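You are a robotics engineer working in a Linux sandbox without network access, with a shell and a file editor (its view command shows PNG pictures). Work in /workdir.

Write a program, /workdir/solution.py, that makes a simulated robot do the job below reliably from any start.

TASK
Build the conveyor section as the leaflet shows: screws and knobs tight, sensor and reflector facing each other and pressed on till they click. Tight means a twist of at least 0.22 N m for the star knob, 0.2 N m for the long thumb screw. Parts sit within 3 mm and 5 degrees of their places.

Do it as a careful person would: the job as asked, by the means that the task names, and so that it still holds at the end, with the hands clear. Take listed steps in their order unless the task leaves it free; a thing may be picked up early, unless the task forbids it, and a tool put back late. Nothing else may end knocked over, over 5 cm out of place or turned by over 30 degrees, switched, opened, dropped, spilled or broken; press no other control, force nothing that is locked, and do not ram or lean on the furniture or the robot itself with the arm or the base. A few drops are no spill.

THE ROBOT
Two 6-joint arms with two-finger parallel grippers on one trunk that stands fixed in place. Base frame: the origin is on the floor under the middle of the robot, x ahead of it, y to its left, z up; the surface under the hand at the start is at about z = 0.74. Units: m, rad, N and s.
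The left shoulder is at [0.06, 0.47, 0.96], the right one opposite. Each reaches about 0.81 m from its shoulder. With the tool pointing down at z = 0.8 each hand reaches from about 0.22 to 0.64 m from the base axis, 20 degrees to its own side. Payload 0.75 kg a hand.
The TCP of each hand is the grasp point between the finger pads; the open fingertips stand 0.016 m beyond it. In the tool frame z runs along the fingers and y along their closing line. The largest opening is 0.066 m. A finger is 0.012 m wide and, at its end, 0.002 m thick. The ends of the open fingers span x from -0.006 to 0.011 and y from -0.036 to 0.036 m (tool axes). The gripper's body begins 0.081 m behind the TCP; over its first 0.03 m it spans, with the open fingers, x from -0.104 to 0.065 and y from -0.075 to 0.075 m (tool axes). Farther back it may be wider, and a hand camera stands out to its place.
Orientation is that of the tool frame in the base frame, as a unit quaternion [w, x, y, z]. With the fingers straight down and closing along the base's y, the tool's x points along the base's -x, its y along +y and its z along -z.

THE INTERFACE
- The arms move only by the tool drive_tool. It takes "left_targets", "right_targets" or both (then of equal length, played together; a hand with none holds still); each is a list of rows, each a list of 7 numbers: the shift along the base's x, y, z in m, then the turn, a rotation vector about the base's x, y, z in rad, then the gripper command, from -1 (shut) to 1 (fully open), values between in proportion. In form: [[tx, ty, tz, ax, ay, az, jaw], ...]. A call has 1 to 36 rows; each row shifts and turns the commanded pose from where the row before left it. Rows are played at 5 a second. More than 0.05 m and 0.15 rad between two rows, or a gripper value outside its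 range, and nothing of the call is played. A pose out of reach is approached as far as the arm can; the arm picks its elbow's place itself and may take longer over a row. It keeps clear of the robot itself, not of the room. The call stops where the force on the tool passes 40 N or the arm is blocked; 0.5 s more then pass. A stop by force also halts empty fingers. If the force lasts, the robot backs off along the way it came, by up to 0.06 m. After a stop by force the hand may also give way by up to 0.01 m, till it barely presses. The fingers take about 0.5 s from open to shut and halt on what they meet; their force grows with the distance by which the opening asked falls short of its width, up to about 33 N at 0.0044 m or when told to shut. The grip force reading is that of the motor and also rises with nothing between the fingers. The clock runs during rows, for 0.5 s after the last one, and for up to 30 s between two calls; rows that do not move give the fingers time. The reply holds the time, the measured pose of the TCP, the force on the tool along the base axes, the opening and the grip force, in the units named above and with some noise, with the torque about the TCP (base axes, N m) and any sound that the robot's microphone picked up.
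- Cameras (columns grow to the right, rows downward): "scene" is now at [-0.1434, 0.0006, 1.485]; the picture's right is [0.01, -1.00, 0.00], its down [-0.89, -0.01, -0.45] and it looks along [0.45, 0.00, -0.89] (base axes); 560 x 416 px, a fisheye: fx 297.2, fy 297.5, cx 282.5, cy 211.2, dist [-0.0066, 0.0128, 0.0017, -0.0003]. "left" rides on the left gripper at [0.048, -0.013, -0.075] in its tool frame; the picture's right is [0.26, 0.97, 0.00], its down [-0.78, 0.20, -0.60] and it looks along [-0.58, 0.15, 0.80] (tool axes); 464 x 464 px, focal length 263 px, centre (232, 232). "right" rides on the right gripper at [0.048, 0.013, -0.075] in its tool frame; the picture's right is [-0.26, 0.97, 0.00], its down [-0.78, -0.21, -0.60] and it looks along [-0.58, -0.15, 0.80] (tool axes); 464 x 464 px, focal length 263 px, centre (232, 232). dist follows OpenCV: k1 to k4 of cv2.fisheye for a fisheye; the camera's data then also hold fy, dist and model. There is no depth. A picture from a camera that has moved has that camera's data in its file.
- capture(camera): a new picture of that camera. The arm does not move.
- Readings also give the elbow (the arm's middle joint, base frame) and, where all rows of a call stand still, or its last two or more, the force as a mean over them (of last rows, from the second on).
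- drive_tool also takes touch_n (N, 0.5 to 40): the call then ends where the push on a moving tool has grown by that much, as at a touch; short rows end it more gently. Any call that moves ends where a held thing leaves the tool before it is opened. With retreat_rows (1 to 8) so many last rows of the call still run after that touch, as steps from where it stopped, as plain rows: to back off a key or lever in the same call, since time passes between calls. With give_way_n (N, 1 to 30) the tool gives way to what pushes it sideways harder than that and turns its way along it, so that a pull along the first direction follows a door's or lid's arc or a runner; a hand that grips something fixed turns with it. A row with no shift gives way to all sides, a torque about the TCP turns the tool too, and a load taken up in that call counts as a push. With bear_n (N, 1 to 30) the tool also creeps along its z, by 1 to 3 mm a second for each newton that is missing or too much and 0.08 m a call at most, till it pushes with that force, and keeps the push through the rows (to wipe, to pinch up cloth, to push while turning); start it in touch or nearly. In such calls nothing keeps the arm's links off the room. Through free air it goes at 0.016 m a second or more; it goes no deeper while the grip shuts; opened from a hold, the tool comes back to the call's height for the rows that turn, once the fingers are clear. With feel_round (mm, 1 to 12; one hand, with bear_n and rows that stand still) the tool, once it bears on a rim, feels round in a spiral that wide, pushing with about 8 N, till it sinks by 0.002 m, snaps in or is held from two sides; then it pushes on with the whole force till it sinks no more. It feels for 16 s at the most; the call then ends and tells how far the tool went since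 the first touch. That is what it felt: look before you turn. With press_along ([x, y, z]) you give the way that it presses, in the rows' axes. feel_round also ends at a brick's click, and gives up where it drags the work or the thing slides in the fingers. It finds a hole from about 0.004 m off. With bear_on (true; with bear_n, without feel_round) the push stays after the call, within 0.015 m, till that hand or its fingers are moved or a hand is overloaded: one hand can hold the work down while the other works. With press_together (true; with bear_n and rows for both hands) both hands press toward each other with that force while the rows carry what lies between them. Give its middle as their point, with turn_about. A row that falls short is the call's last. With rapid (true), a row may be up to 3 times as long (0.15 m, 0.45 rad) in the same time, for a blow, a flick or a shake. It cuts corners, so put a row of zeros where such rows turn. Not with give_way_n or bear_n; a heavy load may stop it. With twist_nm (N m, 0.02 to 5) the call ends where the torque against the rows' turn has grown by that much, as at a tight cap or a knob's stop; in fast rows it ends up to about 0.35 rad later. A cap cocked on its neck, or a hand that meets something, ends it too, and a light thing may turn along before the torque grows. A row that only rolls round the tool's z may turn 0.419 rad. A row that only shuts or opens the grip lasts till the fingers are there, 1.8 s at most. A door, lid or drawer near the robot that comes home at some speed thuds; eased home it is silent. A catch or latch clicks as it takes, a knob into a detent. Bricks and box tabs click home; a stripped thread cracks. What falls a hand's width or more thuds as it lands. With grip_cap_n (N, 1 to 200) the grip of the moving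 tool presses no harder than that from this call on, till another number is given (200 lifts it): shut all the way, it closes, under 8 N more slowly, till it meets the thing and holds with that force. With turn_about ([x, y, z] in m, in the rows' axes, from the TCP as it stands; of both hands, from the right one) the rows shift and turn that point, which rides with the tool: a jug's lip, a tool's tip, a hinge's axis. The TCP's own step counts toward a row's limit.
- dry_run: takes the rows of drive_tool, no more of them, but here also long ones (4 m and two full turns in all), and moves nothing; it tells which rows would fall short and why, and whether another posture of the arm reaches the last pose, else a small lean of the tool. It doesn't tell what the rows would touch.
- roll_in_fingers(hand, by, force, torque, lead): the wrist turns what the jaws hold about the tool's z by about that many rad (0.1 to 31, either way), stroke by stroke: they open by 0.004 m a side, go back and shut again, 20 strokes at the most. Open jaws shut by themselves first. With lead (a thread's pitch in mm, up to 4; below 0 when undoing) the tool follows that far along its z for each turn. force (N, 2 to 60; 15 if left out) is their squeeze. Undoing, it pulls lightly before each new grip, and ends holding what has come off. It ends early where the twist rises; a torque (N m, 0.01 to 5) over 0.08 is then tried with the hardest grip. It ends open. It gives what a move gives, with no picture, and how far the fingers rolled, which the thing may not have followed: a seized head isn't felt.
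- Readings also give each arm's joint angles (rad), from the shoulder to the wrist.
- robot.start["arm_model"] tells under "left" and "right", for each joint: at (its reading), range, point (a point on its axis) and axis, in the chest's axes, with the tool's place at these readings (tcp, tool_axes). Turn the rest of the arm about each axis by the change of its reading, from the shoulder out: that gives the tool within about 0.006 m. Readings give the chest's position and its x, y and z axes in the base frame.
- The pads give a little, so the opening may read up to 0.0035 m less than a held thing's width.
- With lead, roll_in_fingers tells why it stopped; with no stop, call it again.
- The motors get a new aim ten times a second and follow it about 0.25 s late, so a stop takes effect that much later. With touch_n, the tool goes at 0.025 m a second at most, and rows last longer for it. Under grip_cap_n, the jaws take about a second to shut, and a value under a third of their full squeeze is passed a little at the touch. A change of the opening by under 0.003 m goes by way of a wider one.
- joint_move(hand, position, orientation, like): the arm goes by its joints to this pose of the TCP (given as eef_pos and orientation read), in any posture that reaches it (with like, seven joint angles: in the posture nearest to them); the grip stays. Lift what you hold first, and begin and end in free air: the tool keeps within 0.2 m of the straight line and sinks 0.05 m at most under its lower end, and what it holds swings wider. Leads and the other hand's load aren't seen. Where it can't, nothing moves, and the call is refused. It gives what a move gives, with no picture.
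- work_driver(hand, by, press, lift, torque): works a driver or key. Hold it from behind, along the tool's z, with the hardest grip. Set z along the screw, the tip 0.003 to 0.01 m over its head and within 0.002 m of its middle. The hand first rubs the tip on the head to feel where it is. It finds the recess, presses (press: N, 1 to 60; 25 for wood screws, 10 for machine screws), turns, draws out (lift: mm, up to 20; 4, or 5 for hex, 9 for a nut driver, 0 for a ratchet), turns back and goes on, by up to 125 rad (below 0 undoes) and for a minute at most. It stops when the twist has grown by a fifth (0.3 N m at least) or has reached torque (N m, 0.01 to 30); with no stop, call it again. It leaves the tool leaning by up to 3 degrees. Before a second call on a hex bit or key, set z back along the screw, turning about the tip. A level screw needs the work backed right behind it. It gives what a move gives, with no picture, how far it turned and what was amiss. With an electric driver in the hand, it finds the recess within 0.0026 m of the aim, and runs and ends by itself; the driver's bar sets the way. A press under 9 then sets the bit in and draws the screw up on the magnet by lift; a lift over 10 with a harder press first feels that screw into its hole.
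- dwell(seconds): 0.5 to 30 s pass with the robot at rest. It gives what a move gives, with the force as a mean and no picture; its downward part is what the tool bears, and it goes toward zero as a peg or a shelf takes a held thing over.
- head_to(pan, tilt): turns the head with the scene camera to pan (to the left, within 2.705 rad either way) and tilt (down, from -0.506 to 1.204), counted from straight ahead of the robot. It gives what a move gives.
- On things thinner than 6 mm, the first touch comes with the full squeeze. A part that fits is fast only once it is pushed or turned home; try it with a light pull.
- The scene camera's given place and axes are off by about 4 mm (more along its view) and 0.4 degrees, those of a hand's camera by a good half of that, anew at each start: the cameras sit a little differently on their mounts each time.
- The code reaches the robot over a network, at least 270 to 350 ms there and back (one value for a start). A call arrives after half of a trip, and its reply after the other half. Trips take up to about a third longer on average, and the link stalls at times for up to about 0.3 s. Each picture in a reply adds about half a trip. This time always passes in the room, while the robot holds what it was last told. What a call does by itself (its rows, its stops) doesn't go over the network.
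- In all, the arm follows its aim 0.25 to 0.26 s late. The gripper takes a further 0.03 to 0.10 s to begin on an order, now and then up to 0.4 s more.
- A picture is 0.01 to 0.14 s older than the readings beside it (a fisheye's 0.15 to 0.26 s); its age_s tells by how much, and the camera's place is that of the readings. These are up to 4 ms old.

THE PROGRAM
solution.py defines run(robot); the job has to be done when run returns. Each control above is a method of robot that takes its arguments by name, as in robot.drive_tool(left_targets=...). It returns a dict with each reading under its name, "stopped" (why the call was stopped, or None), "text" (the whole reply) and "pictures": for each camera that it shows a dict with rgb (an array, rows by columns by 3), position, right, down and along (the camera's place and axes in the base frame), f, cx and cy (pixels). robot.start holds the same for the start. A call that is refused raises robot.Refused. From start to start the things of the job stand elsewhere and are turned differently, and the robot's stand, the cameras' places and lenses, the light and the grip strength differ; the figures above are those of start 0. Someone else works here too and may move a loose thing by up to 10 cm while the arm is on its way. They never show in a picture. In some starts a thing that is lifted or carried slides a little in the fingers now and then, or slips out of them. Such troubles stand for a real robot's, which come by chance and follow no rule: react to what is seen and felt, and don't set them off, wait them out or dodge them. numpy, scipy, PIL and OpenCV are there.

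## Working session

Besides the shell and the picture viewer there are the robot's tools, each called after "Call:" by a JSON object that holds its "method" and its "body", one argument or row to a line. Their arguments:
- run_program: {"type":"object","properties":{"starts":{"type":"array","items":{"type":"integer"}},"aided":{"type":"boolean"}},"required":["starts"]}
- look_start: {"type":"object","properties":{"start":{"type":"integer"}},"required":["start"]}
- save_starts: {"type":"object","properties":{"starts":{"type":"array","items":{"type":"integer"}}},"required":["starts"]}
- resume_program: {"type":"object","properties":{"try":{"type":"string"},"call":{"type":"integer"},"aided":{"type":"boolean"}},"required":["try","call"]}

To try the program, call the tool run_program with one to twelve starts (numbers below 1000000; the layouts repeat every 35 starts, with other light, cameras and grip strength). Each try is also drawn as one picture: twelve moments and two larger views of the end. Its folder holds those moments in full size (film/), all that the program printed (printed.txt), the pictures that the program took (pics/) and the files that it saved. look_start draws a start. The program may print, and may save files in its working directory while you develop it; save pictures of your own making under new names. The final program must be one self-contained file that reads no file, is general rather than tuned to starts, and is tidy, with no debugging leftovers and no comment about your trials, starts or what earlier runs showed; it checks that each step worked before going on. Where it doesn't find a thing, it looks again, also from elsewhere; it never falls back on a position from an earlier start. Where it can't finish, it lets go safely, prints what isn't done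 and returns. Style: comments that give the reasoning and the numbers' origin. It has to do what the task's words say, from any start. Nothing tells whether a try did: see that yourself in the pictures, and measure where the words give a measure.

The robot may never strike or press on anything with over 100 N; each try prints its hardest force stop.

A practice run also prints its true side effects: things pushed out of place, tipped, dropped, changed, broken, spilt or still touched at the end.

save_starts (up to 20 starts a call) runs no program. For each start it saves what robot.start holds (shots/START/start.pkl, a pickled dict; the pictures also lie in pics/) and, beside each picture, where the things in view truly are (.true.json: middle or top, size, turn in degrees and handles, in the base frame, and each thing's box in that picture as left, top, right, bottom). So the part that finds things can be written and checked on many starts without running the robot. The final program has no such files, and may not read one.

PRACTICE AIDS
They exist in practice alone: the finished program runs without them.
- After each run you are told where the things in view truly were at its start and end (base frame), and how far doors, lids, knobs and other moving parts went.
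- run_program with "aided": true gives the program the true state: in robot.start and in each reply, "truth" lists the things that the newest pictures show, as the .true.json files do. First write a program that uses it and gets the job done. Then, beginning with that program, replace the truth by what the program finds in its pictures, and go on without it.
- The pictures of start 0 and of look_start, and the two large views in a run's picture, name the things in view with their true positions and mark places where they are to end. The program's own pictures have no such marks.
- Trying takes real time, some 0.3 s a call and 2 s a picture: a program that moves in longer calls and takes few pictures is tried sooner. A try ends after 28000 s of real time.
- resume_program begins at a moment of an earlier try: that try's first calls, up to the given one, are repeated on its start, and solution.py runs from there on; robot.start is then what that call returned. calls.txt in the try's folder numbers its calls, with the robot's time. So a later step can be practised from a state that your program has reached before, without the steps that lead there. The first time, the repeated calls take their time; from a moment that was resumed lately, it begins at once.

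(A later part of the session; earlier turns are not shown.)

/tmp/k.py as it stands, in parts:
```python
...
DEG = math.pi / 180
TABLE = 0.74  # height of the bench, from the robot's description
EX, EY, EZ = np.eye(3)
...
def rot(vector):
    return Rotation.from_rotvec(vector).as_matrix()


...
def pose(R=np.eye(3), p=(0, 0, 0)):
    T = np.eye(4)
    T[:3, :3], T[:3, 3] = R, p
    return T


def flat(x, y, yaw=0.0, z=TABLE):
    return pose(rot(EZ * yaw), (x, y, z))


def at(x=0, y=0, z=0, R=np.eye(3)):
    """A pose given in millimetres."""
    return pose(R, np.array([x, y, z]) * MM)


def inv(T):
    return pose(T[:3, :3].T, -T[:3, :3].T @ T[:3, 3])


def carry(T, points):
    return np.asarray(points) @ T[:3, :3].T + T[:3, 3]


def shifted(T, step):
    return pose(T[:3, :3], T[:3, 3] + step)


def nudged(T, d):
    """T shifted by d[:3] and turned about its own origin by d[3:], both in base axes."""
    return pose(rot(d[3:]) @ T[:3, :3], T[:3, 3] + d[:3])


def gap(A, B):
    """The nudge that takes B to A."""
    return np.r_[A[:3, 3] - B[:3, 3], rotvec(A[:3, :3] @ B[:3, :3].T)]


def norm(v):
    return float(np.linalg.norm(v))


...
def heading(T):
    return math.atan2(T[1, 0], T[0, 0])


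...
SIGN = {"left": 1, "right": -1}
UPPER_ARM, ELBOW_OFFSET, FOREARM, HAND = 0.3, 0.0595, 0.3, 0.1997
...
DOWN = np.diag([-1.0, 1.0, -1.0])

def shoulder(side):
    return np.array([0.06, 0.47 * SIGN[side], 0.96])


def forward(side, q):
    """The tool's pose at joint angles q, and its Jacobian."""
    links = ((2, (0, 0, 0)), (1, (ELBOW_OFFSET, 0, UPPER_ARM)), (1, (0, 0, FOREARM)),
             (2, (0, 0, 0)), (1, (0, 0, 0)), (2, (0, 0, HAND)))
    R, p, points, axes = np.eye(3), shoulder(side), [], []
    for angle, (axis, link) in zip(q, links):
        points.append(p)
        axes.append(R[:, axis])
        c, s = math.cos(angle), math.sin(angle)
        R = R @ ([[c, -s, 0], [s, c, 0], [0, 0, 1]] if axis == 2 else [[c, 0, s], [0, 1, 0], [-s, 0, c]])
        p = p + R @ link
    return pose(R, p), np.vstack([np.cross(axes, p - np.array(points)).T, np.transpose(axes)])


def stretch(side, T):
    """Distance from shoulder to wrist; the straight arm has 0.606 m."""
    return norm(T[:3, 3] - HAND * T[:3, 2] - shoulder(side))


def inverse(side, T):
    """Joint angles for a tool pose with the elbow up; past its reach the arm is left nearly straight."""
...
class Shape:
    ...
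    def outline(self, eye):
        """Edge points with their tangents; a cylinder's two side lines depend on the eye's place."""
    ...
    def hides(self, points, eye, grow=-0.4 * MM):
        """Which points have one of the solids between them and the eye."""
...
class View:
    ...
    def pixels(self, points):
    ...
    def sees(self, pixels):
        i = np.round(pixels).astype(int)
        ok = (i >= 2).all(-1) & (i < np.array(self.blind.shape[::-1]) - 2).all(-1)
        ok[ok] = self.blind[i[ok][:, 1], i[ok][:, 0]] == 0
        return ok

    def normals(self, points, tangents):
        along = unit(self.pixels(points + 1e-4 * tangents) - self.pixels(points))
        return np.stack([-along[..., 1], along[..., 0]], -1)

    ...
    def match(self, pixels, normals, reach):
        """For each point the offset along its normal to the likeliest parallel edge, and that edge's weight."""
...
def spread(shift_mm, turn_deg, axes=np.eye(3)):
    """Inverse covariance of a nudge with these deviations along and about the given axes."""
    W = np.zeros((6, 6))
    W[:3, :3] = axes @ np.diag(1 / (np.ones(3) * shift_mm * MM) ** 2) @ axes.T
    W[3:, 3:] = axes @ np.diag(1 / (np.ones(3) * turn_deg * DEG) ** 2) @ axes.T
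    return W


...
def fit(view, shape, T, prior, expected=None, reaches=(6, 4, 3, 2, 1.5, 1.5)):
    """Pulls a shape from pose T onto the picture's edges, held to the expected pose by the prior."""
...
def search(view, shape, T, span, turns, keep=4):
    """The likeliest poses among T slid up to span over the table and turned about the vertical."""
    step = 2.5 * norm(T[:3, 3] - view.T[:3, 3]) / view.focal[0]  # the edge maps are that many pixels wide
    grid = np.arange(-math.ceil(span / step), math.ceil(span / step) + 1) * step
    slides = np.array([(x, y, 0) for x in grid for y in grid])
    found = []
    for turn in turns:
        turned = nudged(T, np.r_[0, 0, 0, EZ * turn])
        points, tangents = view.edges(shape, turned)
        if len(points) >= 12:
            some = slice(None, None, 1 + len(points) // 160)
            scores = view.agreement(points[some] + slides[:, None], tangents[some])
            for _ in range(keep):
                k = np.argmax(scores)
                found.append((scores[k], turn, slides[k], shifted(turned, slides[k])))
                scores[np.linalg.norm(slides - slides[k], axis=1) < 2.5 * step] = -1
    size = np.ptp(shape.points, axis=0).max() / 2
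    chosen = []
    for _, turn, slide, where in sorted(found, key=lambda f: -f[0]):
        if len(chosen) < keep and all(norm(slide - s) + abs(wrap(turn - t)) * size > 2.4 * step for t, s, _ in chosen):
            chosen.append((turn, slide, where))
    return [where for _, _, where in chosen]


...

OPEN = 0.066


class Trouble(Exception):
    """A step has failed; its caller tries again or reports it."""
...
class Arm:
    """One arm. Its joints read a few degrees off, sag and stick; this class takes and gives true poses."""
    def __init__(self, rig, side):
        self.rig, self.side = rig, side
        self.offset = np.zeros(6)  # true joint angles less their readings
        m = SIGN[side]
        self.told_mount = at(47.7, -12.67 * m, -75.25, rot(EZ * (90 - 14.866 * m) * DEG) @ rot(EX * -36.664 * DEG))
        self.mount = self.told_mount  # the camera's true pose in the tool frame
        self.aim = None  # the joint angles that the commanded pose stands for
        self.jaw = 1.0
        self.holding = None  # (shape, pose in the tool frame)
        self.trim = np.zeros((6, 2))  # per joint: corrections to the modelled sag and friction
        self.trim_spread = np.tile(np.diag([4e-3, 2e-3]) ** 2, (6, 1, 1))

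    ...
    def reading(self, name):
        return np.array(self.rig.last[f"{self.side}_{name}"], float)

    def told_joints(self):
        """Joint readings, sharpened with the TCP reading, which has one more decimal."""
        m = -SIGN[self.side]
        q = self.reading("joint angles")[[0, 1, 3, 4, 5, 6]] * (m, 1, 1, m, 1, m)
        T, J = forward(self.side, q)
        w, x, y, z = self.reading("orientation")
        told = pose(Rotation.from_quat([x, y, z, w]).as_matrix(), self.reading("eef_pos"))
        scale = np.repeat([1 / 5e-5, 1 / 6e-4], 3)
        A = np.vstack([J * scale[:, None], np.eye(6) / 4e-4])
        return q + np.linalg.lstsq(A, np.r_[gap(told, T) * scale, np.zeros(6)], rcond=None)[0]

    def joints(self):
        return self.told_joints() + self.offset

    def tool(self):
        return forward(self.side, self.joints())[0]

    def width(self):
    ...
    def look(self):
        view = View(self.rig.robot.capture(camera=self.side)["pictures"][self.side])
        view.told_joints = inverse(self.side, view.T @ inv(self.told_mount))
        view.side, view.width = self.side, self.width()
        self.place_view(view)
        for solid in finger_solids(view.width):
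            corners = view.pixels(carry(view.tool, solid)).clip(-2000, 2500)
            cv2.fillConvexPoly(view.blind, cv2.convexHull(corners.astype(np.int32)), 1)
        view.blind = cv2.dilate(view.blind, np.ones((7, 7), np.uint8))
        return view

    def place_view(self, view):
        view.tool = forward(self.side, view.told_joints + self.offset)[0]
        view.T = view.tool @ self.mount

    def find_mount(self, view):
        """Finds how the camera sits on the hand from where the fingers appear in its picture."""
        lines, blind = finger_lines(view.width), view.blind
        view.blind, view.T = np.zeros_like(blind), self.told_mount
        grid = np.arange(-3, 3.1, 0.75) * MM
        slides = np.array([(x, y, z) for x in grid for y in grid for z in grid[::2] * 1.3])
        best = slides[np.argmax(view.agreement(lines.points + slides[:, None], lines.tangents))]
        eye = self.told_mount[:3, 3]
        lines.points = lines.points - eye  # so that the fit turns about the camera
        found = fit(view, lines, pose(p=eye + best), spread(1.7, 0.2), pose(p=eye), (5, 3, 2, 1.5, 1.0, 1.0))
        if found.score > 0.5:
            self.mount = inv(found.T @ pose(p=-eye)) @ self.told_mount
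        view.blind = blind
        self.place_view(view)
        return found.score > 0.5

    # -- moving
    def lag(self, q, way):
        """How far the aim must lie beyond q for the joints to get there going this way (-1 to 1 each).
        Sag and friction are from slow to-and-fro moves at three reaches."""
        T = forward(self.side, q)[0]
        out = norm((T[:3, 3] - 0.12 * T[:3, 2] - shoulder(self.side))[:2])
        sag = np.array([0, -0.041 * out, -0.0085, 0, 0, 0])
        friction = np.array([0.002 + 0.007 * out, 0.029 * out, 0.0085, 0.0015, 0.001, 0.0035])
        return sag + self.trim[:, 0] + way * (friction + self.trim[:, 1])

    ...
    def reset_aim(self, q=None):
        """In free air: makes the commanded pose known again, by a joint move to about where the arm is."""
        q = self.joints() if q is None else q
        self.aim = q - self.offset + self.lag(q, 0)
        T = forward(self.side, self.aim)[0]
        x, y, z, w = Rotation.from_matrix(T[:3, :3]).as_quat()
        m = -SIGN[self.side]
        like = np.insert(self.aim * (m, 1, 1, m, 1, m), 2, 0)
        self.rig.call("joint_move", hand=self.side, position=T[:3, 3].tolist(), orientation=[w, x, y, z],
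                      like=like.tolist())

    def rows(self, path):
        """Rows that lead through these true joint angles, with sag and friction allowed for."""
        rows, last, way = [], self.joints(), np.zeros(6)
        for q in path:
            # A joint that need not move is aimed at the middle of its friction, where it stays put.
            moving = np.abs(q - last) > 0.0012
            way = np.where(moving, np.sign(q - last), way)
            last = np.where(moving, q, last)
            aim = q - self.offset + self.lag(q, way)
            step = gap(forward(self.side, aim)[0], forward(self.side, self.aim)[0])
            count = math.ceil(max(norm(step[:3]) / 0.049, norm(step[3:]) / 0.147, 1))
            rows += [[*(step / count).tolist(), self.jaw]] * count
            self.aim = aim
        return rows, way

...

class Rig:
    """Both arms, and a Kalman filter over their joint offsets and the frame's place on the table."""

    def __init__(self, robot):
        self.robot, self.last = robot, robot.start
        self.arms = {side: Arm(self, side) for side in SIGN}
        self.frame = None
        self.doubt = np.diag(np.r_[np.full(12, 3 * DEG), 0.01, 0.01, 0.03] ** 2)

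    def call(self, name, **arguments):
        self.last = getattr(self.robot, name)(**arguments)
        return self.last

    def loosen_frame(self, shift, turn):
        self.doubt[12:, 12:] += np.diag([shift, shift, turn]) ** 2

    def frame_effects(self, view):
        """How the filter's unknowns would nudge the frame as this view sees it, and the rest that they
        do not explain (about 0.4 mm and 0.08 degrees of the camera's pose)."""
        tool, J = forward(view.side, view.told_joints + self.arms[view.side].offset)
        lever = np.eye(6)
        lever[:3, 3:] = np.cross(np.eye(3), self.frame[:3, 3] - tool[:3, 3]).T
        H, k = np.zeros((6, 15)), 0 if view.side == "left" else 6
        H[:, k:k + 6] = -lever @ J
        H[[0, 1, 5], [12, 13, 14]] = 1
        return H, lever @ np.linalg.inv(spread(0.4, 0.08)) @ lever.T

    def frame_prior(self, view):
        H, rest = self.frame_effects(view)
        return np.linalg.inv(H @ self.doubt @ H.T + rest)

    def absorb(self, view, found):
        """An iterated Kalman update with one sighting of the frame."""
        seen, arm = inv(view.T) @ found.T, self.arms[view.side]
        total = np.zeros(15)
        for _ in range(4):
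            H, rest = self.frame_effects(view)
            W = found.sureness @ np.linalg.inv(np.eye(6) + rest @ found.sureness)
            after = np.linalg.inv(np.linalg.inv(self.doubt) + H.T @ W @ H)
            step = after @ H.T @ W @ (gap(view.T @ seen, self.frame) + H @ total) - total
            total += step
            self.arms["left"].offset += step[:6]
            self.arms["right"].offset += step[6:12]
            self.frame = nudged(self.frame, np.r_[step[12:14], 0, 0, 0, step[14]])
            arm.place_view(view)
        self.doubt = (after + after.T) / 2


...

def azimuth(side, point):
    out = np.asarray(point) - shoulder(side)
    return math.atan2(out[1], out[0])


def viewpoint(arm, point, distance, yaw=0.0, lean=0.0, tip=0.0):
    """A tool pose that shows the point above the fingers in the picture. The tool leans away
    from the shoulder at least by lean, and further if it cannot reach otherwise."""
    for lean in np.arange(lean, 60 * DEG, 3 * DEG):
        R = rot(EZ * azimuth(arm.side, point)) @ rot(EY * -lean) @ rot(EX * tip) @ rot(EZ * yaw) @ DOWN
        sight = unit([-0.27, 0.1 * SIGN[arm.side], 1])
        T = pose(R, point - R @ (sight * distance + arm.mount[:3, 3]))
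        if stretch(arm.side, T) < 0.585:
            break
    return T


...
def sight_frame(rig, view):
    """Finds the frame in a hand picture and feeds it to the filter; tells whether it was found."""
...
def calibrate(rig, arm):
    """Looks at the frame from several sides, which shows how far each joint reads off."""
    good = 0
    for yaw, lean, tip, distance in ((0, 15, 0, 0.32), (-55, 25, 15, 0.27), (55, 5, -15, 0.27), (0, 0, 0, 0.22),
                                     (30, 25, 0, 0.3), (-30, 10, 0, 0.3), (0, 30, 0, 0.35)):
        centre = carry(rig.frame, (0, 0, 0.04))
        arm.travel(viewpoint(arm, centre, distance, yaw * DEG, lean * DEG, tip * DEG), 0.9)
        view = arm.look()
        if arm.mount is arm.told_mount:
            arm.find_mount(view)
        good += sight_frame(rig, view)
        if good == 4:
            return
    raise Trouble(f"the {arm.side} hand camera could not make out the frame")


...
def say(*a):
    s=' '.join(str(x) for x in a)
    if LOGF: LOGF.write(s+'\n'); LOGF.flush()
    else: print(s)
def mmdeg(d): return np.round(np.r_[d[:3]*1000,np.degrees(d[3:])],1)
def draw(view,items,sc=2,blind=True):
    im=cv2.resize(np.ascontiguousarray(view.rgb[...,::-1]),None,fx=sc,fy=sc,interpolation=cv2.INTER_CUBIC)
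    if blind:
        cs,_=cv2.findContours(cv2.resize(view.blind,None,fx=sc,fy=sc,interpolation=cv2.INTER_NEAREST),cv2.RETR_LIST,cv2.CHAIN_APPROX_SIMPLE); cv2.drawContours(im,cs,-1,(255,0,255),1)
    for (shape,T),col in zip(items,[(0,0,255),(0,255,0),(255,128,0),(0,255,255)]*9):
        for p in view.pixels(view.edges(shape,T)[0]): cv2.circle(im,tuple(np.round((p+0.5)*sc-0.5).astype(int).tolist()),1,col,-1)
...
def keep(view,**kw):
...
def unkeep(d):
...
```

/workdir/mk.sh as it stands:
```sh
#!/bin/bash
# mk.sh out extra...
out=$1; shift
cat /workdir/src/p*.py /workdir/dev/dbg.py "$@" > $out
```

```bash
cd /workdir; python3 - <<'E'
import re
s=open('src/p1_math.py').read()
s=s.replace('''def shoulder(side):
    return np.array([0.06, 0.47 * SIGN[side], 0.96])


def forward(side, q):''','''def forward(shoulder, q):''').replace("np.eye(3), shoulder(side), [], []","np.eye(3), shoulder, [], []")
s=s.replace('''def stretch(side, T):
    """Distance from shoulder to wrist; the straight arm has 0.606 m."""
    return norm(T[:3, 3] - HAND * T[:3, 2] - shoulder(side))


def inverse(side, T):''','''def inverse(shoulder, T):''').replace("HAND * T[:3, 2] - shoulder(side)","HAND * T[:3, 2] - shoulder")
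open('src/p1_math.py','w').write(s)
s=open('src/p4_robot.py').read()
s=s.replace('''        m = SIGN[side]
        self.told_mount''','''        m = SIGN[side]
        self.told_shoulder = np.array([0.06, 0.47 * m, 0.96])
        self.shoulder = self.told_shoulder.copy()  # where it must be for the true joint angles to fit
        self.told_mount''')
s=s.replace("T, J = forward(self.side, q)","T, J = forward(self.told_shoulder, q)").replace("return forward(self.side, self.joints())[0]\n",'''return forward(self.shoulder, self.joints())[0]

    def stretch(self, T):
        """Distance from shoulder to wrist; the straight arm has 0.606 m."""
        return norm(T[:3, 3] - HAND * T[:3, 2] - self.shoulder)

    def azimuth(self, point):
        return math.atan2(point[1] - self.shoulder[1], point[0] - self.shoulder[0])
''')
s=s.replace("inverse(self.side, view.T @","inverse(self.told_shoulder, view.T @").replace("forward(self.side, self.aim)","forward(self.told_shoulder, self.aim)").replace("forward(self.side, aim)","forward(self.told_shoulder, aim)")
s=s.replace("forward(self.side,","forward(self.shoulder,").replace("inverse(self.side,","inverse(self.shoulder,").replace("shoulder(self.side)","self.shoulder")
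i=s.index('class Rig:')
s=s[:i]+'''class Rig:
    """Both arms, and a least-squares estimate of their errors from all sightings of the frame.
    Each arm has nine unknowns (six joint offsets and its shoulder's place); the frame has three
    for each spell in which it stood still."""

    def __init__(self, robot):
        self.robot, self.last = robot, robot.start
        self.arms = {side: Arm(self, side) for side in SIGN}
        self.spells, self.sightings = [], []
        self.doubt = None

    def call(self, name, **arguments):
        self.last = getattr(self.robot, name)(**arguments)
        return self.last

    @property
    def frame(self):
        return self.spells[-1]["pose"]

    def frame_moved(self, shift, turn, to=None):
        """Begins a new spell: the frame is now within these deviations of the given pose, or of its last."""
        self.spells.append(dict(pose=self.frame if to is None else to, expected=to,
                                weight=np.diag(np.array([shift, shift, turn]) ** -2)))
        self.solve()

    def effects(self, arm, told_joints, spell):
        """The camera's pose, and how the unknowns nudge the frame as seen by it against its estimate."""
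        tool, J = forward(arm.shoulder, told_joints + arm.offset)
        lever = np.eye(6)
        lever[:3, 3:] = np.cross(np.eye(3), self.spells[spell]["pose"][:3, 3] - tool[:3, 3])
        H, k = np.zeros((6, 18 + 3 * len(self.spells))), 9 * (arm.side == "right")
        H[:, k:k + 9] = np.c_[lever.T[[3, 4, 5, 0, 1, 2]][:, [3, 4, 5, 0, 1, 2]] @ J, np.eye(6, 3)]
        H[PLANAR, 18 + 3 * spell + np.arange(3)] = -1
        return tool @ arm.mount, H

    def frame_prior(self, view):
        H = self.effects(self.arms[view.side], view.told_joints, len(self.spells) - 1)[1]
        return np.linalg.inv(H @ self.doubt @ H.T + UNEXPLAINED)

    def absorb(self, view, found):
        weight = found.sureness @ np.linalg.inv(np.eye(6) + UNEXPLAINED @ found.sureness)
        self.sightings.append((self.arms[view.side], view.told_joints, len(self.spells) - 1,
                               inv(view.T) @ found.T, weight))
        self.solve()
        self.arms[view.side].place_view(view)

    def solve(self):
        unknowns = np.eye(18 + 3 * len(self.spells))
        for _ in range(4):
            terms = []  # (residual, its derivative by the unknowns, weight)
            for k, arm in zip((0, 9), self.arms.values()):
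                # Seen in practice: the wrist joints read off by degrees, the others by under one,
                # and in front of the shoulder the TCP still lies within a few millimetres of its reading.
                terms.append((arm.offset, unknowns[k:k + 6], np.diag((np.array([1, 0.6, 0.7, 3, 3, 3]) * DEG) ** -2)))
                ahead = pose(DOWN, (0.45, arm.told_shoulder[1], 0.8))
                T, J = forward(arm.shoulder, inverse(arm.told_shoulder, ahead) + arm.offset)
                terms.append((gap(T, ahead)[:3], np.c_[J[:3], np.eye(3)] @ unknowns[k:k + 9], np.eye(3) / 0.005 ** 2))
            for k, spell in enumerate(self.spells):
                H, expected = unknowns[18 + 3 * k:21 + 3 * k], spell["expected"]
                if expected is None:
                    H, expected = H - unknowns[15 + 3 * k:18 + 3 * k], self.spells[k - 1]["pose"]
                terms.append((gap(spell["pose"], expected)[PLANAR], H, spell["weight"]))
            for arm, told_joints, k, seen, weight in self.sightings:
                camera, H = self.effects(arm, told_joints, k)
                terms.append((gap(camera @ seen, self.spells[k]["pose"]), H, weight))
            self.doubt = np.linalg.inv(sum(H.T @ W @ H for _, H, W in terms))
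            step = -self.doubt @ sum(H.T @ W @ r for r, H, W in terms)
            for k, arm in zip((0, 9), self.arms.values()):
                arm.offset, arm.shoulder = arm.offset + step[k:k + 6], arm.shoulder + step[k + 6:k + 9]
            for spell, (x, y, turn) in zip(self.spells, step[18:].reshape(-1, 3)):
                spell["pose"] = nudged(spell["pose"], np.array([x, y, 0, 0, 0, turn]))
            if np.abs(step).max() < 2e-4:
                break

'''
s=s.replace("lever[:3, 3:] = np.cross(np.eye(3), self.spells[spell][\"pose\"][:3, 3] - tool[:3, 3])","lever[:3, 3:] = np.cross(np.eye(3), self.spells[spell][\"pose\"][:3, 3] - tool[:3, 3]).T").replace("lever.T[[3, 4, 5, 0, 1, 2]][:, [3, 4, 5, 0, 1, 2]] @ J","lever @ J")
s=s.replace('OPEN = 0.066\n','''OPEN = 0.066
PLANAR = [0, 1, 5]  # the parts of a nudge that keep a thing flat on the table
UNEXPLAINED = np.linalg.inv(spread(0.4, (0.25, 0.25, 0.1)))  # what is left of a frame sighting after calibration
''')
s=s.replace('''        if found.score > 0.5:
            self.mount = inv(found.T @ pose(p=-eye)) @ self.told_mount
        view.blind = blind
        self.place_view(view)
        return found.score > 0.5
''','''        if found.score > self.mount_score:
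            self.mount, self.mount_score = inv(found.T @ pose(p=-eye)) @ self.told_mount, found.score
        view.blind = blind
        self.place_view(view)
''').replace("        self.aim = None ","        self.mount_score = 0.4\n        self.aim = None ")
open('src/p4_robot.py','w').write(s)
s=open('src/p5_see.py').read()
s=s[:s.index('def azimuth')]+s[s.index('def viewpoint'):]
s=s.replace("azimuth(arm.side, point)","arm.azimuth(point)").replace("stretch(arm.side, T)","arm.stretch(T)").replace("        if arm.mount is arm.told_mount:\n            arm.find_mount(view)\n","        arm.find_mount(view)\n")
open('src/p5_see.py','w').write(s)
E
cat > dev/c6.py <<'E'
import json
def note(self,what,view,found): say('  ',what,view.side,'score %.2f n %d'%(found.score,found.count),None if found.T is None else mmdeg(gap(found.T,self.frame)))
Rig.note=note
class Rb: pass
OUT=[]
for s in (0,3,12):
    rb=Rb(); rb.start=pickle.load(open(f'shots/{s}/start.pkl','rb')); rig=Rig(rb)
    t=json.load(open(f'shots/{s}/pics/000_scene.true.json')); t=t if isinstance(t,list) else t.get('things',t); t=t[0]
    rig.frame_moved(0.008,0.02,flat(t['centre'][0]+0.004,t['centre'][1]-0.004,(t['yaw']+1)*DEG)); t0=time.time()
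    D=pickle.load(open(f'runs/010_start{s}/log.pkl','rb'))
    for d in D:
        if d['what']=='frame':
            v=unkeep(d); a=rig.arms[v.side]; a.find_mount(v); sight_frame(rig,v)
    for a in rig.arms.values(): print(a.side,np.degrees(a.offset),(a.shoulder-a.told_shoulder)*1000,a.mount_score)
    print(rig.frame[:2,3]*1000,np.degrees(heading(rig.frame)),t['centre'],t['yaw'],time.time()-t0)
    for d in D:
        if d['what'] not in('frame','scene'):
            v=unkeep(d); rig.arms[v.side].place_view(v); OUT.append(keep(v,what=d['what'],truth=d['truth'],s=s))
pickle.dump(OUT,open('dev/c6.pkl','wb'))
E
./mk.sh /tmp/k.py dev/c6.py; python3 /tmp/k.py
```

```text
   frame left score 0.71 n 865 [-5.8 -1.5  2.2 -0.7 -0.1 -1.2]
   frame left score 0.70 n 688 [-0.6 -1.   0.4 -0.2 -0.  -0.1]
   frame left score 0.75 n 751 [ 0.1  0.1  0.1 -0.1  0.  -0.1]
   frame left score 0.74 n 616 [-0.  -0.3  0.   0.  -0.   0. ]
   frame right score 0.83 n 780 [-15.4   8.1   1.6   2.2   2.6   0. ]
   frame right score 0.82 n 696 [ 0.3 -0.2  0.3  0.1 -0.3 -0. ]
   frame right score 0.80 n 757 [-0.3 -0.3 -0.  -0.1  0.2 -0.1]
   frame right score 0.80 n 644 [ 0.6  0.1  0.2 -0.   0.1 -0. ]
left [ 0.35 -0.01  0.11  0.51  0.51 -0.39] [ 3.4  -4.84 -0.49] 0.8834821192411402
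right [ 0.52  0.2  -0.06 -3.46 -0.02  0.18] [-0.89  5.24 -1.48] 0.8956581804333437
[509.62  42.57] -95.52974264820601 [0.506, 0.044, 0.785] -96.0 3.2922141551971436
   frame left score 0.70 n 854 [-14.2   9.6  -3.3   0.2   2.4  -1.3]
   frame left score 0.65 n 701 [-0.  -0.7 -0.1 -0.   0.1 -0. ]
   frame left score 0.70 n 745 [ 0.2  0.2  0.4 -0.2 -0.2 -0.1]
   frame left score 0.72 n 667 [-0.  -0.2 -0.1 -0.  -0.1  0. ]
   frame right score 0.64 n 818 [-6.6 -5.7 -0.5 -0.8  0.7  0.7]
   frame right score 0.64 n 729 [ 0.3 -0.7 -0.7 -0.  -0.1  0.1]
   frame right score 0.65 n 753 [-0.8  0.8 -0.   0.2  0.3 -0. ]
   frame right score 0.61 n 672 [ 0.4  0.4 -0.1  0.  -0.  -0. ]
left [ 0.32 -0.04  0.08  1.65 -1.89 -1.09] [-6.44 -8.36 -1.69] 0.8558337931487958
right [-0.4  -0.03 -0.03 -0.34 -0.81  0.32] [-2.78  4.22 -3.28] 0.823239955745558
[507.7  139.89] -91.27335390863891 [0.504, 0.14, 0.785] -92.0 3.1260077953338623
   frame left score 0.70 n 809 [-21.2  27.  -16.8   1.8   5.9   1.4]
   frame left score 0.69 n 721 [ 2.2 -0.9  0.4  0.1 -0.3  0.2]
   frame left score 0.73 n 735 [ 0.2 -2.2 -0.3 -0.7  0.1  0.1]
   frame left score 0.72 n 686 [ 0.3  0.9 -0.7 -0.2  0.2  0. ]
   frame right score 0.77 n 877 [-4.3 12.2  7.6 -1.8 -5.1  4.4]
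   frame right score 0.79 n 679 [ 1.3 -0.6  0.7  0.  -0.3 -0.2]
   frame right score 0.76 n 769 [-0.7  0.1 -0.5  0.   0.   0. ]
   frame right score 0.75 n 716 [ 0.   0.  -0.3 -0.1 -0.  -0. ]
   frame right score 0.76 n 741 [ 0.  -0.2  0.  -0.1 -0.   0. ]
   frame right score 0.79 n 849 [ 0.3 -0.2  0.1 -0.  -0.1  0. ]
   frame right score 0.79 n 924 [ 0.2  0.2  0.2  0.  -0.1 -0. ]
left [-0.22  0.18 -0.35  1.01 -5.98  2.4 ] [-25.34   0.5    2.56] 0.6244422424187375
right [-0.88 -0.22  0.32  2.65  1.82  4.55] [10.91 -3.18  0.46] 0.879880474946743
[588.68 136.79] -86.15093282234731 [0.586, 0.138, 0.785] -86.0 3.4126529693603516
```

```bash
cd /workdir; cat > dev/d1.py <<'E'
import inspect,sys
D=pickle.load(open('dev/c6.pkl','rb'))
def rest(name,t,yaw=None):
    c=t['centre']; y=t['yaw']*DEG if yaw is None else yaw
    if name=='short steel roller': return flat(c[0],c[1],y,c[2])
    if name=='long thumb screw': T=flat(c[0],c[1],y,c[2])@pose(rot(EY*82*DEG)); return T@at(0,0,-35.5)
    if name=='end stop': return flat(c[0],c[1],y)@at(9,0,0)
    return flat(c[0],c[1],y)
def vis(v,shape,T):
    eye=carry(inv(T),v.T[:3,3]); P,Dn=shape.outline(eye); k=np.flatnonzero(v.sees(v.pixels(carry(T,P)))); k=k[~shape.hides(P[k],eye)]; return k,eye
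def measure(name,maker,turns,over={},fixed=()):
    par={k:p.default+0.013*(i+1)*0.3 for i,(k,p) in enumerate(inspect.signature(maker).parameters.items())}; par.update(over); ks=[k for k in par if k not in fixed]
    V=[];T=[];T0=[]
    for d in D:
        if d['what'] in name:
            v=unkeep(d); sh=maker(**par); R0=rest(d['what'],d['truth']); pr=spread((8,8,0.8 if 'screw' not in name[0] and 'roller' not in name[0] else 2),(0.3,0.3,10) if 'screw' not in name[0] and 'roller' not in name[0] else 4)
            f=max([fit(v,sh,X,pr) for X in search(v,sh,R0,0.012,np.array(turns)*DEG,6)],key=lambda f:f.score); V.append(v); T.append(f.T); T0.append(f.T)
            print('   %.2f'%f.score,mmdeg(gap(f.T,R0)),d['truth']['yaw'],end='' if len(V)%2 else '\n')
    for L in (4,3,3,2,2,1.5,1.5,1.5):
        n=len(ks); N=n+6*len(V); H=np.zeros((N,N)); b=np.zeros(N); sh=maker(**par); shs=[maker(**{**par,k:par[k]+1e-4}) for k in ks]; sc=[]
        for i,v in enumerate(V):
            k,eye=vis(v,sh,T[i]); P,Dn=sh.outline(eye); P=carry(T[i],P[k]); x=v.pixels(P); nn=v.normals(P,Dn[k]@T[i][:3,:3].T); off,w=v.match(x,nn,L); sc.append(np.mean(w*np.exp(-.5*(off/.8)**2))); w=w/(1+(off/(0.4*L))**2)
            J=np.stack([((v.pixels(P+1e-5*e)-x)*nn).sum(1)/1e-5 for e in np.eye(3)],1); J=np.c_[J,np.cross(P-T[i][:3,3],J)]
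            Jp=np.stack([((v.pixels(carry(T[i],s2.outline(eye)[0][k]))-x)*nn).sum(1)/1e-4 for s2 in shs],1); J=np.c_[Jp,J]
            ix=np.r_[0:n,n+6*i:n+6*i+6]; H[np.ix_(ix,ix)]+=(J.T*w)@J; b[ix]+=(J.T*w)@off
            ix=ix[n:]; H[np.ix_(ix,ix)]+=pr; e=gap(T0[i],T[i]); e[2]+=TABLE-T0[i][2,3] if 'screw' not in name[0] and 'roller' not in name[0] else 0; b[ix]+=pr@e
        H[:n,:n]+=np.eye(n)*0.3; dx=np.linalg.solve(H,b)
        for j,k in enumerate(ks): par[k]+=dx[j]
        T=[nudged(T[i],dx[n+6*i:n+6*i+6]) for i in range(len(V))]
    print(name,{k:round(float(x),1) for k,x in par.items()},np.round(sc,2)); ims=[]
    for i in range(min(len(V),6)):
        c=np.round(V[i].pixels(carry(T[i],maker(**par).points)).mean(0)).astype(int); r=int(np.ptp(V[i].pixels(carry(T[i],maker(**par).points)),axis=0).max()*0.6); k=max(1,round(130/r))
        im=cv2.copyMakeBorder(draw(V[i],[(maker(**par),T[i])],k,False),400*k,400*k,400*k,400*k,0)[(c[1]+400-r)*k:(c[1]+400+r)*k,(c[0]+400-r)*k:(c[0]+400+r)*k]; ims.append(cv2.resize(im,(250,250),interpolation=cv2.INTER_AREA))
    return np.hstack(ims+[ims[0]*0]*(6-len(ims)))
if __name__=='__main__':
  out=[measure(['short steel roller'],roller_shape,[-3,0,3]),measure(['guide rail'],rail_shape,[-1,0,1]),measure(['end stop'],stop_shape,[-3,0,3,177,180,183],fixed=()),
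     measure(['long thumb screw'],screw_shape,np.arange(0,360,6)),measure(['star knob'],knob_shape,np.arange(0,72,8)),measure(['light sensor','reflector'],eye_shape,[0,90,180,270])]
  cv2.imwrite('dev/m.png',np.vstack(out))
E
./mk.sh /tmp/k.py dev/d1.py; python3 /tmp/k.py
```

```text
   0.46 [-1.7 -2.5  1.4 -2.  -0.8  0.2] -67.0   0.62 [ 1.6 -0.3 -2.7 -1.7 -0.7 -0.6] -67.0
   0.56 [ 1.4 -1.2 -1.  -3.3 -1.4  0.2] -67.0   0.60 [-0.9 -1.  -0.1  0.5 -0.1 -0.1] -104.0
   0.74 [-0.1 -3.7 -1.7  3.3 -0.7  2.3] -104.0   0.67 [-0.5 -1.4 -2.   1.1 -0.3  0.1] -104.0
   0.54 [ 0.2  4.1 -0.5  0.1 -0.   0. ] -99.0   0.60 [ 1.2  1.4 -0.3 -0.1  0.   0.1] -99.0
   0.61 [-0.1  5.6 -2.1  0.8 -0.1  0.5] -99.0['short steel roller'] {'half': 60.7, 'radius': 13.8, 'axle': 3.5, 'end': 77.8} [0.46 0.7  0.56 0.65 0.71 0.75 0.6  0.62 0.66]
   0.93 [ 4.5 -2.7  0.5 -0.   0.   0.1] -90.0   0.93 [ 4.1 -2.1  0.5 -0.  -0.1  0.2] -90.0
   0.78 [ 4.8 -2.6  0.6 -0.1 -0.1  0.2] -90.0   0.92 [ 2.6 -3.7 -0.2 -0.1 -0.1  0.3] -91.0
   0.87 [ 2.  -4.7  0.  -0.  -0.2  0.7] -91.0   0.97 [ 2.3 -3.2  0.1 -0.  -0.1  0.3] -91.0
   0.87 [ 0.5 -0.4 -0.4 -0.2 -0.1 -0.7] -93.0   0.94 [ 0.4 -2.2  0.   0.1 -0.2 -0.6] -93.0
   0.94 [ 0.3  0.9 -0.2  0.  -0.1 -0.2] -93.0['guide rail'] {'half': 146.1, 'width': 11.2, 'height': 21.5, 'hole': 4.5} [0.97 0.96 0.82 0.94 0.9  0.97 0.91 0.96 0.97]
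   0.42 [ 2.  -3.2 -0.1  0.  -0.  -0.4] -83.0   0.47 [ 1.7 -3.8  0.2  0.  -0.1  0.7] -83.0
   0.44 [ 2.8 -4.5 -0.2 -0.1 -0.   0.2] -83.0   0.45 [ 2.4 -0.5 -0.5  0.   0.2  0.2] 6.0
   0.55 [ 2.4 -1.  -0.7  0.  -0.3  0.3] 6.0   0.36 [ 8.9  1.9 -0.3  0.  -0.1  0. ] 6.0
['end stop'] {'front': -22.5, 'wall': -14.4, 'back': 13.9, 'base': 6.5, 'half': 55.9, 'top': 41.3, 'hole': 4.2, 'pad': -22.8, 'low': 0.4, 'high': 30.0, 'side': 51.9} [0.86 0.74 0.91 0.7  0.73 0.62]
   0.22 [ -9.9  -6.7   0.   -4.3   4.7 121. ] -19.0   0.17 [  -6.8  -10.7    0.1    0.2    0.2 -161.1] -19.0
   0.18 [ -3.8 -11.5  -0.    0.2  -0.3 132.4] -19.0   0.22 [ -0.7   2.3   0.    1.4   1.4 136.3] -104.0
   0.24 [  8.6  -1.6   0.1   3.4  -3.9 -75.7] -104.0   0.27 [  4.8  -2.2   0.2   0.4   0.3 143.1] -104.0
['long thumb screw'] {'thread': 16.3, 'neck': 57.5, 'length': 71.4, 'core': 4.4, 'shank': 6.9, 'head': 13.4} [0.34 0.16 0.18 0.23 0.24 0.28]
   0.47 [-1.4  0.1  0.1 -0.   0.  46.7] 144.0   0.46 [-2.4  1.3  0.2  0.   0.  53.6] 144.0
   0.51 [-2.1  1.2  0.1  0.   0.  54.5] 144.0   0.43 [-1.  -2.1  0.2  0.   0.  54.5] -4.0
   0.41 [ 1.1  0.2 -0.   0.  -0.  55.4] -4.0   0.45 [-2.  -1.  -0.  -0.   0.  53.5] -4.0
['star knob'] {'hub': 7.3, 'under': 16.9, 'rim': 24.5, 'mean': 16.6, 'lobe': 2.2, 'top': 26.4, 'eye': 5.2} [0.55 0.75 0.75 0.42 0.37 0.63]
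   0.52 [-0.2  0.5  0.  -0.   0.  87.1] -78.0   0.42 [-0.   1.3  0.2  0.1  0.1 91.8] -78.0
   0.42 [ -0.2   2.6  -0.1   0.    0.1 179.2] -78.0   0.52 [ -0.3  -1.1   0.3  -0.1   0.  -88.8] 31.0
   0.58 [ -0.9  -0.9   0.2  -0.    0.  -91.6] 31.0   0.54 [ -1.2  -0.5   0.3  -0.    0.  -88.7] 31.0
   0.36 [ 1.   2.3  0.1  0.   0.  89.5] -180.0   0.41 [ 0.8  3.  -0.1  0.   0.1 87.6] -180.0
   0.41 [ 1.5  2.5  0.1  0.   0.1 88.4] -180.0   0.53 [ -1.4   1.2   0.3  -0.1   0.  -89.9] -122.0
   0.56 [ -0.9  -0.4   0.3  -0.    0.1 -89.4] -122.0   0.52 [ -3.    2.2   0.3  -0.1  -0.  -92.6] -122.0
['light sensor', 'reflector'] {'socket': 10.1, 'under': 13.0, 'half': 9.7, 'wide': 11.2, 'top': 38.9, 'tip': 8.7, 'tail': -6.2, 'wing': 7.5} [0.75 0.65 0.31 0.73 0.76 0.74 0.54 0.64 0.6  0.68 0.63 0.62]
```

View /workdir/dev/m.png

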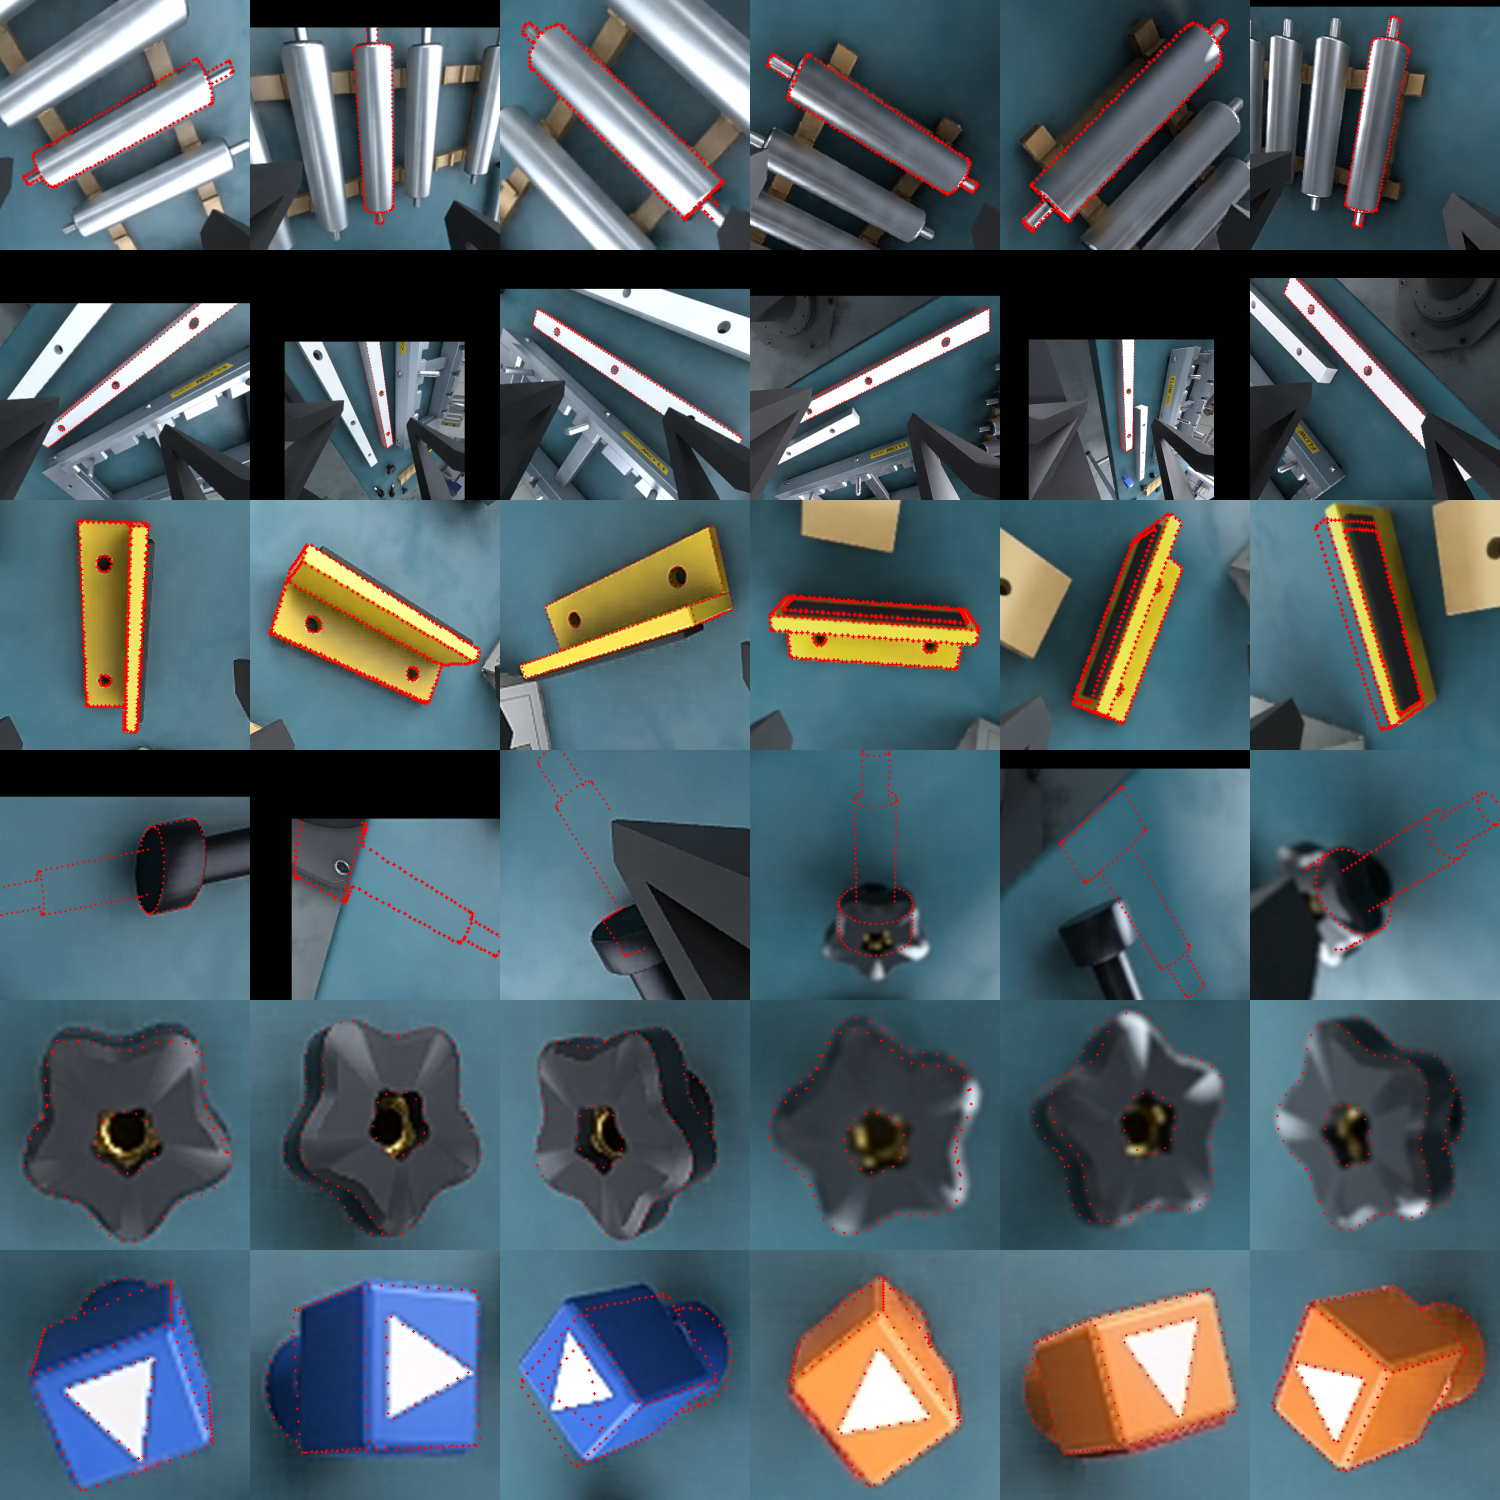

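```bash
cd /workdir; python3 - <<'E'
s=open('src/p2_vision.py').read()
s=s.replace('''    found = []
    for turn in turns:
        turned = nudged(T, np.r_[0, 0, 0, EZ * turn])
''','''    middle = carry(T, (shape.points.min(0) + shape.points.max(0)) / 2)
    found = []
    for turn in turns:
        turned = pose(rot(EZ * turn), middle) @ shifted(T, -middle)
''')
open('src/p2_vision.py','w').write(s)
s=open('dev/d1.py').read()
s=s.replace("spread((8,8,0.8 if 'screw' not in name[0] and 'roller' not in name[0] else 2),(0.3,0.3,10) if 'screw' not in name[0] and 'roller' not in name[0] else 4)","spread((8,8,0.3 if 'screw' not in name[0] else 2),(0.2,0.2,10) if 'screw' not in name[0] else 3)")
s=s.replace("print('   %.2f'","0 and print('   %.2f'").replace("T0.append(f.T)","T0.append(f.T); Z=R0[2,3]").replace("e[2]+=TABLE-T0[i][2,3] if 'screw' not in name[0] and 'roller' not in name[0] else 0","e[2]+=Z-T0[i][2,3] if 'screw' not in name[0] else 0")
s=s.replace("    for i in range(min(len(V),6)):","    print([mmdeg(gap(T[i],pose()))[2]-740 for i in range(len(V))][:6],[round(math.degrees(math.acos(t[2,2])),1) for t in T][:6])\n    for i in ([0,2,3,5] if len(V)<12 else [0,2,4,8]):").replace("[ims[0]*0]*(6-len(ims))","[]")
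s=s[:s.index("  out=[")]+'''  out=[measure(['short steel roller'],roller_shape,[-3,0,3],dict(half=61.01,axle=3.6),fixed=('radius','end')),
     measure(['end stop'],stop_shape,[-3,0,3],dict(front=-22.01,wall=-14.02,back=14.03,base=8.01,pad=-26.02,low=12.02,high=38.03,side=52.03),fixed=('top',)),
     measure(['long thumb screw'],screw_shape,np.arange(0,360,6)),measure(['light sensor','reflector'],eye_shape,[90,270],dict(socket=9.02,under=13.02,wide=11.6,half=9.7,top=39.8,tip=8.7,tail=-6.2,wing=7.5))]
  measure(['star knob'],knob_shape,np.arange(0,72,8),dict(hub=7.5,under=15.5,rim=23.5,mean=16.3,lobe=2.2),fixed=('top',))
  cv2.imwrite('dev/m.png',np.vstack(out))
'''
open('dev/d1.py','w').write(s)
E
./mk.sh /tmp/k.py dev/d1.py; python3 /tmp/k.py | sed 's/np.float64//g'
```

```text
['short steel roller'] {'half': 61.0, 'radius': 14.0, 'axle': 3.1, 'end': 78.0} [0.44 0.56 0.6  0.64 0.66 0.64 0.64 0.58 0.61]
[(22.0), (21.799999999999955), (22.100000000000023), (21.899999999999977), (21.799999999999955), (21.600000000000023)] [0.0, 0.0, 0.1, 0.0, 0.0, 0.0]
['end stop'] {'front': -21.8, 'wall': -14.2, 'back': 13.8, 'base': 8.4, 'half': 55.3, 'top': 44.0, 'hole': 4.2, 'pad': -25.5, 'low': 12.7, 'high': 42.7, 'side': 52.9} [0.83 0.73 0.89 0.76 0.76 0.63]
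[(0.20000000000004547), (-0.2999999999999545), (-0.10000000000002274), (-0.10000000000002274), (0.20000000000004547), (-0.39999999999997726)] [0.3, 0.1, 0.2, 0.1, 0.3, 0.4]Traceback (most recent call last):
  File "/tmp/k.py", line 901, in <module>
    measure(['long thumb screw'],screw_shape,np.arange(0,360,6)),measure(['light sensor','reflector'],eye_shape,[90,270],dict(socket=9.02,under=13.02,wide=11.6,half=9.7,top=39.8,tip=8.7,tail=-6.2,wing=7.5))]
    ~~~~~~~^^^^^^^^^^^^^^^^^^^^^^^^^^^^^^^^^^^^^^^^^^^^^^^^^^^^^
  File "/tmp/k.py", line 886, in measure
    Jp=np.stack([((v.pixels(carry(T[i],s2.outline(eye)[0][k]))-x)*nn).sum(1)/1e-4 for s2 in shs],1); J=np.c_[Jp,J]
                                       ~~~~~~~~~~~~~~~~~~^^^
IndexError: index 180 is out of bounds for axis 0 with size 180
```

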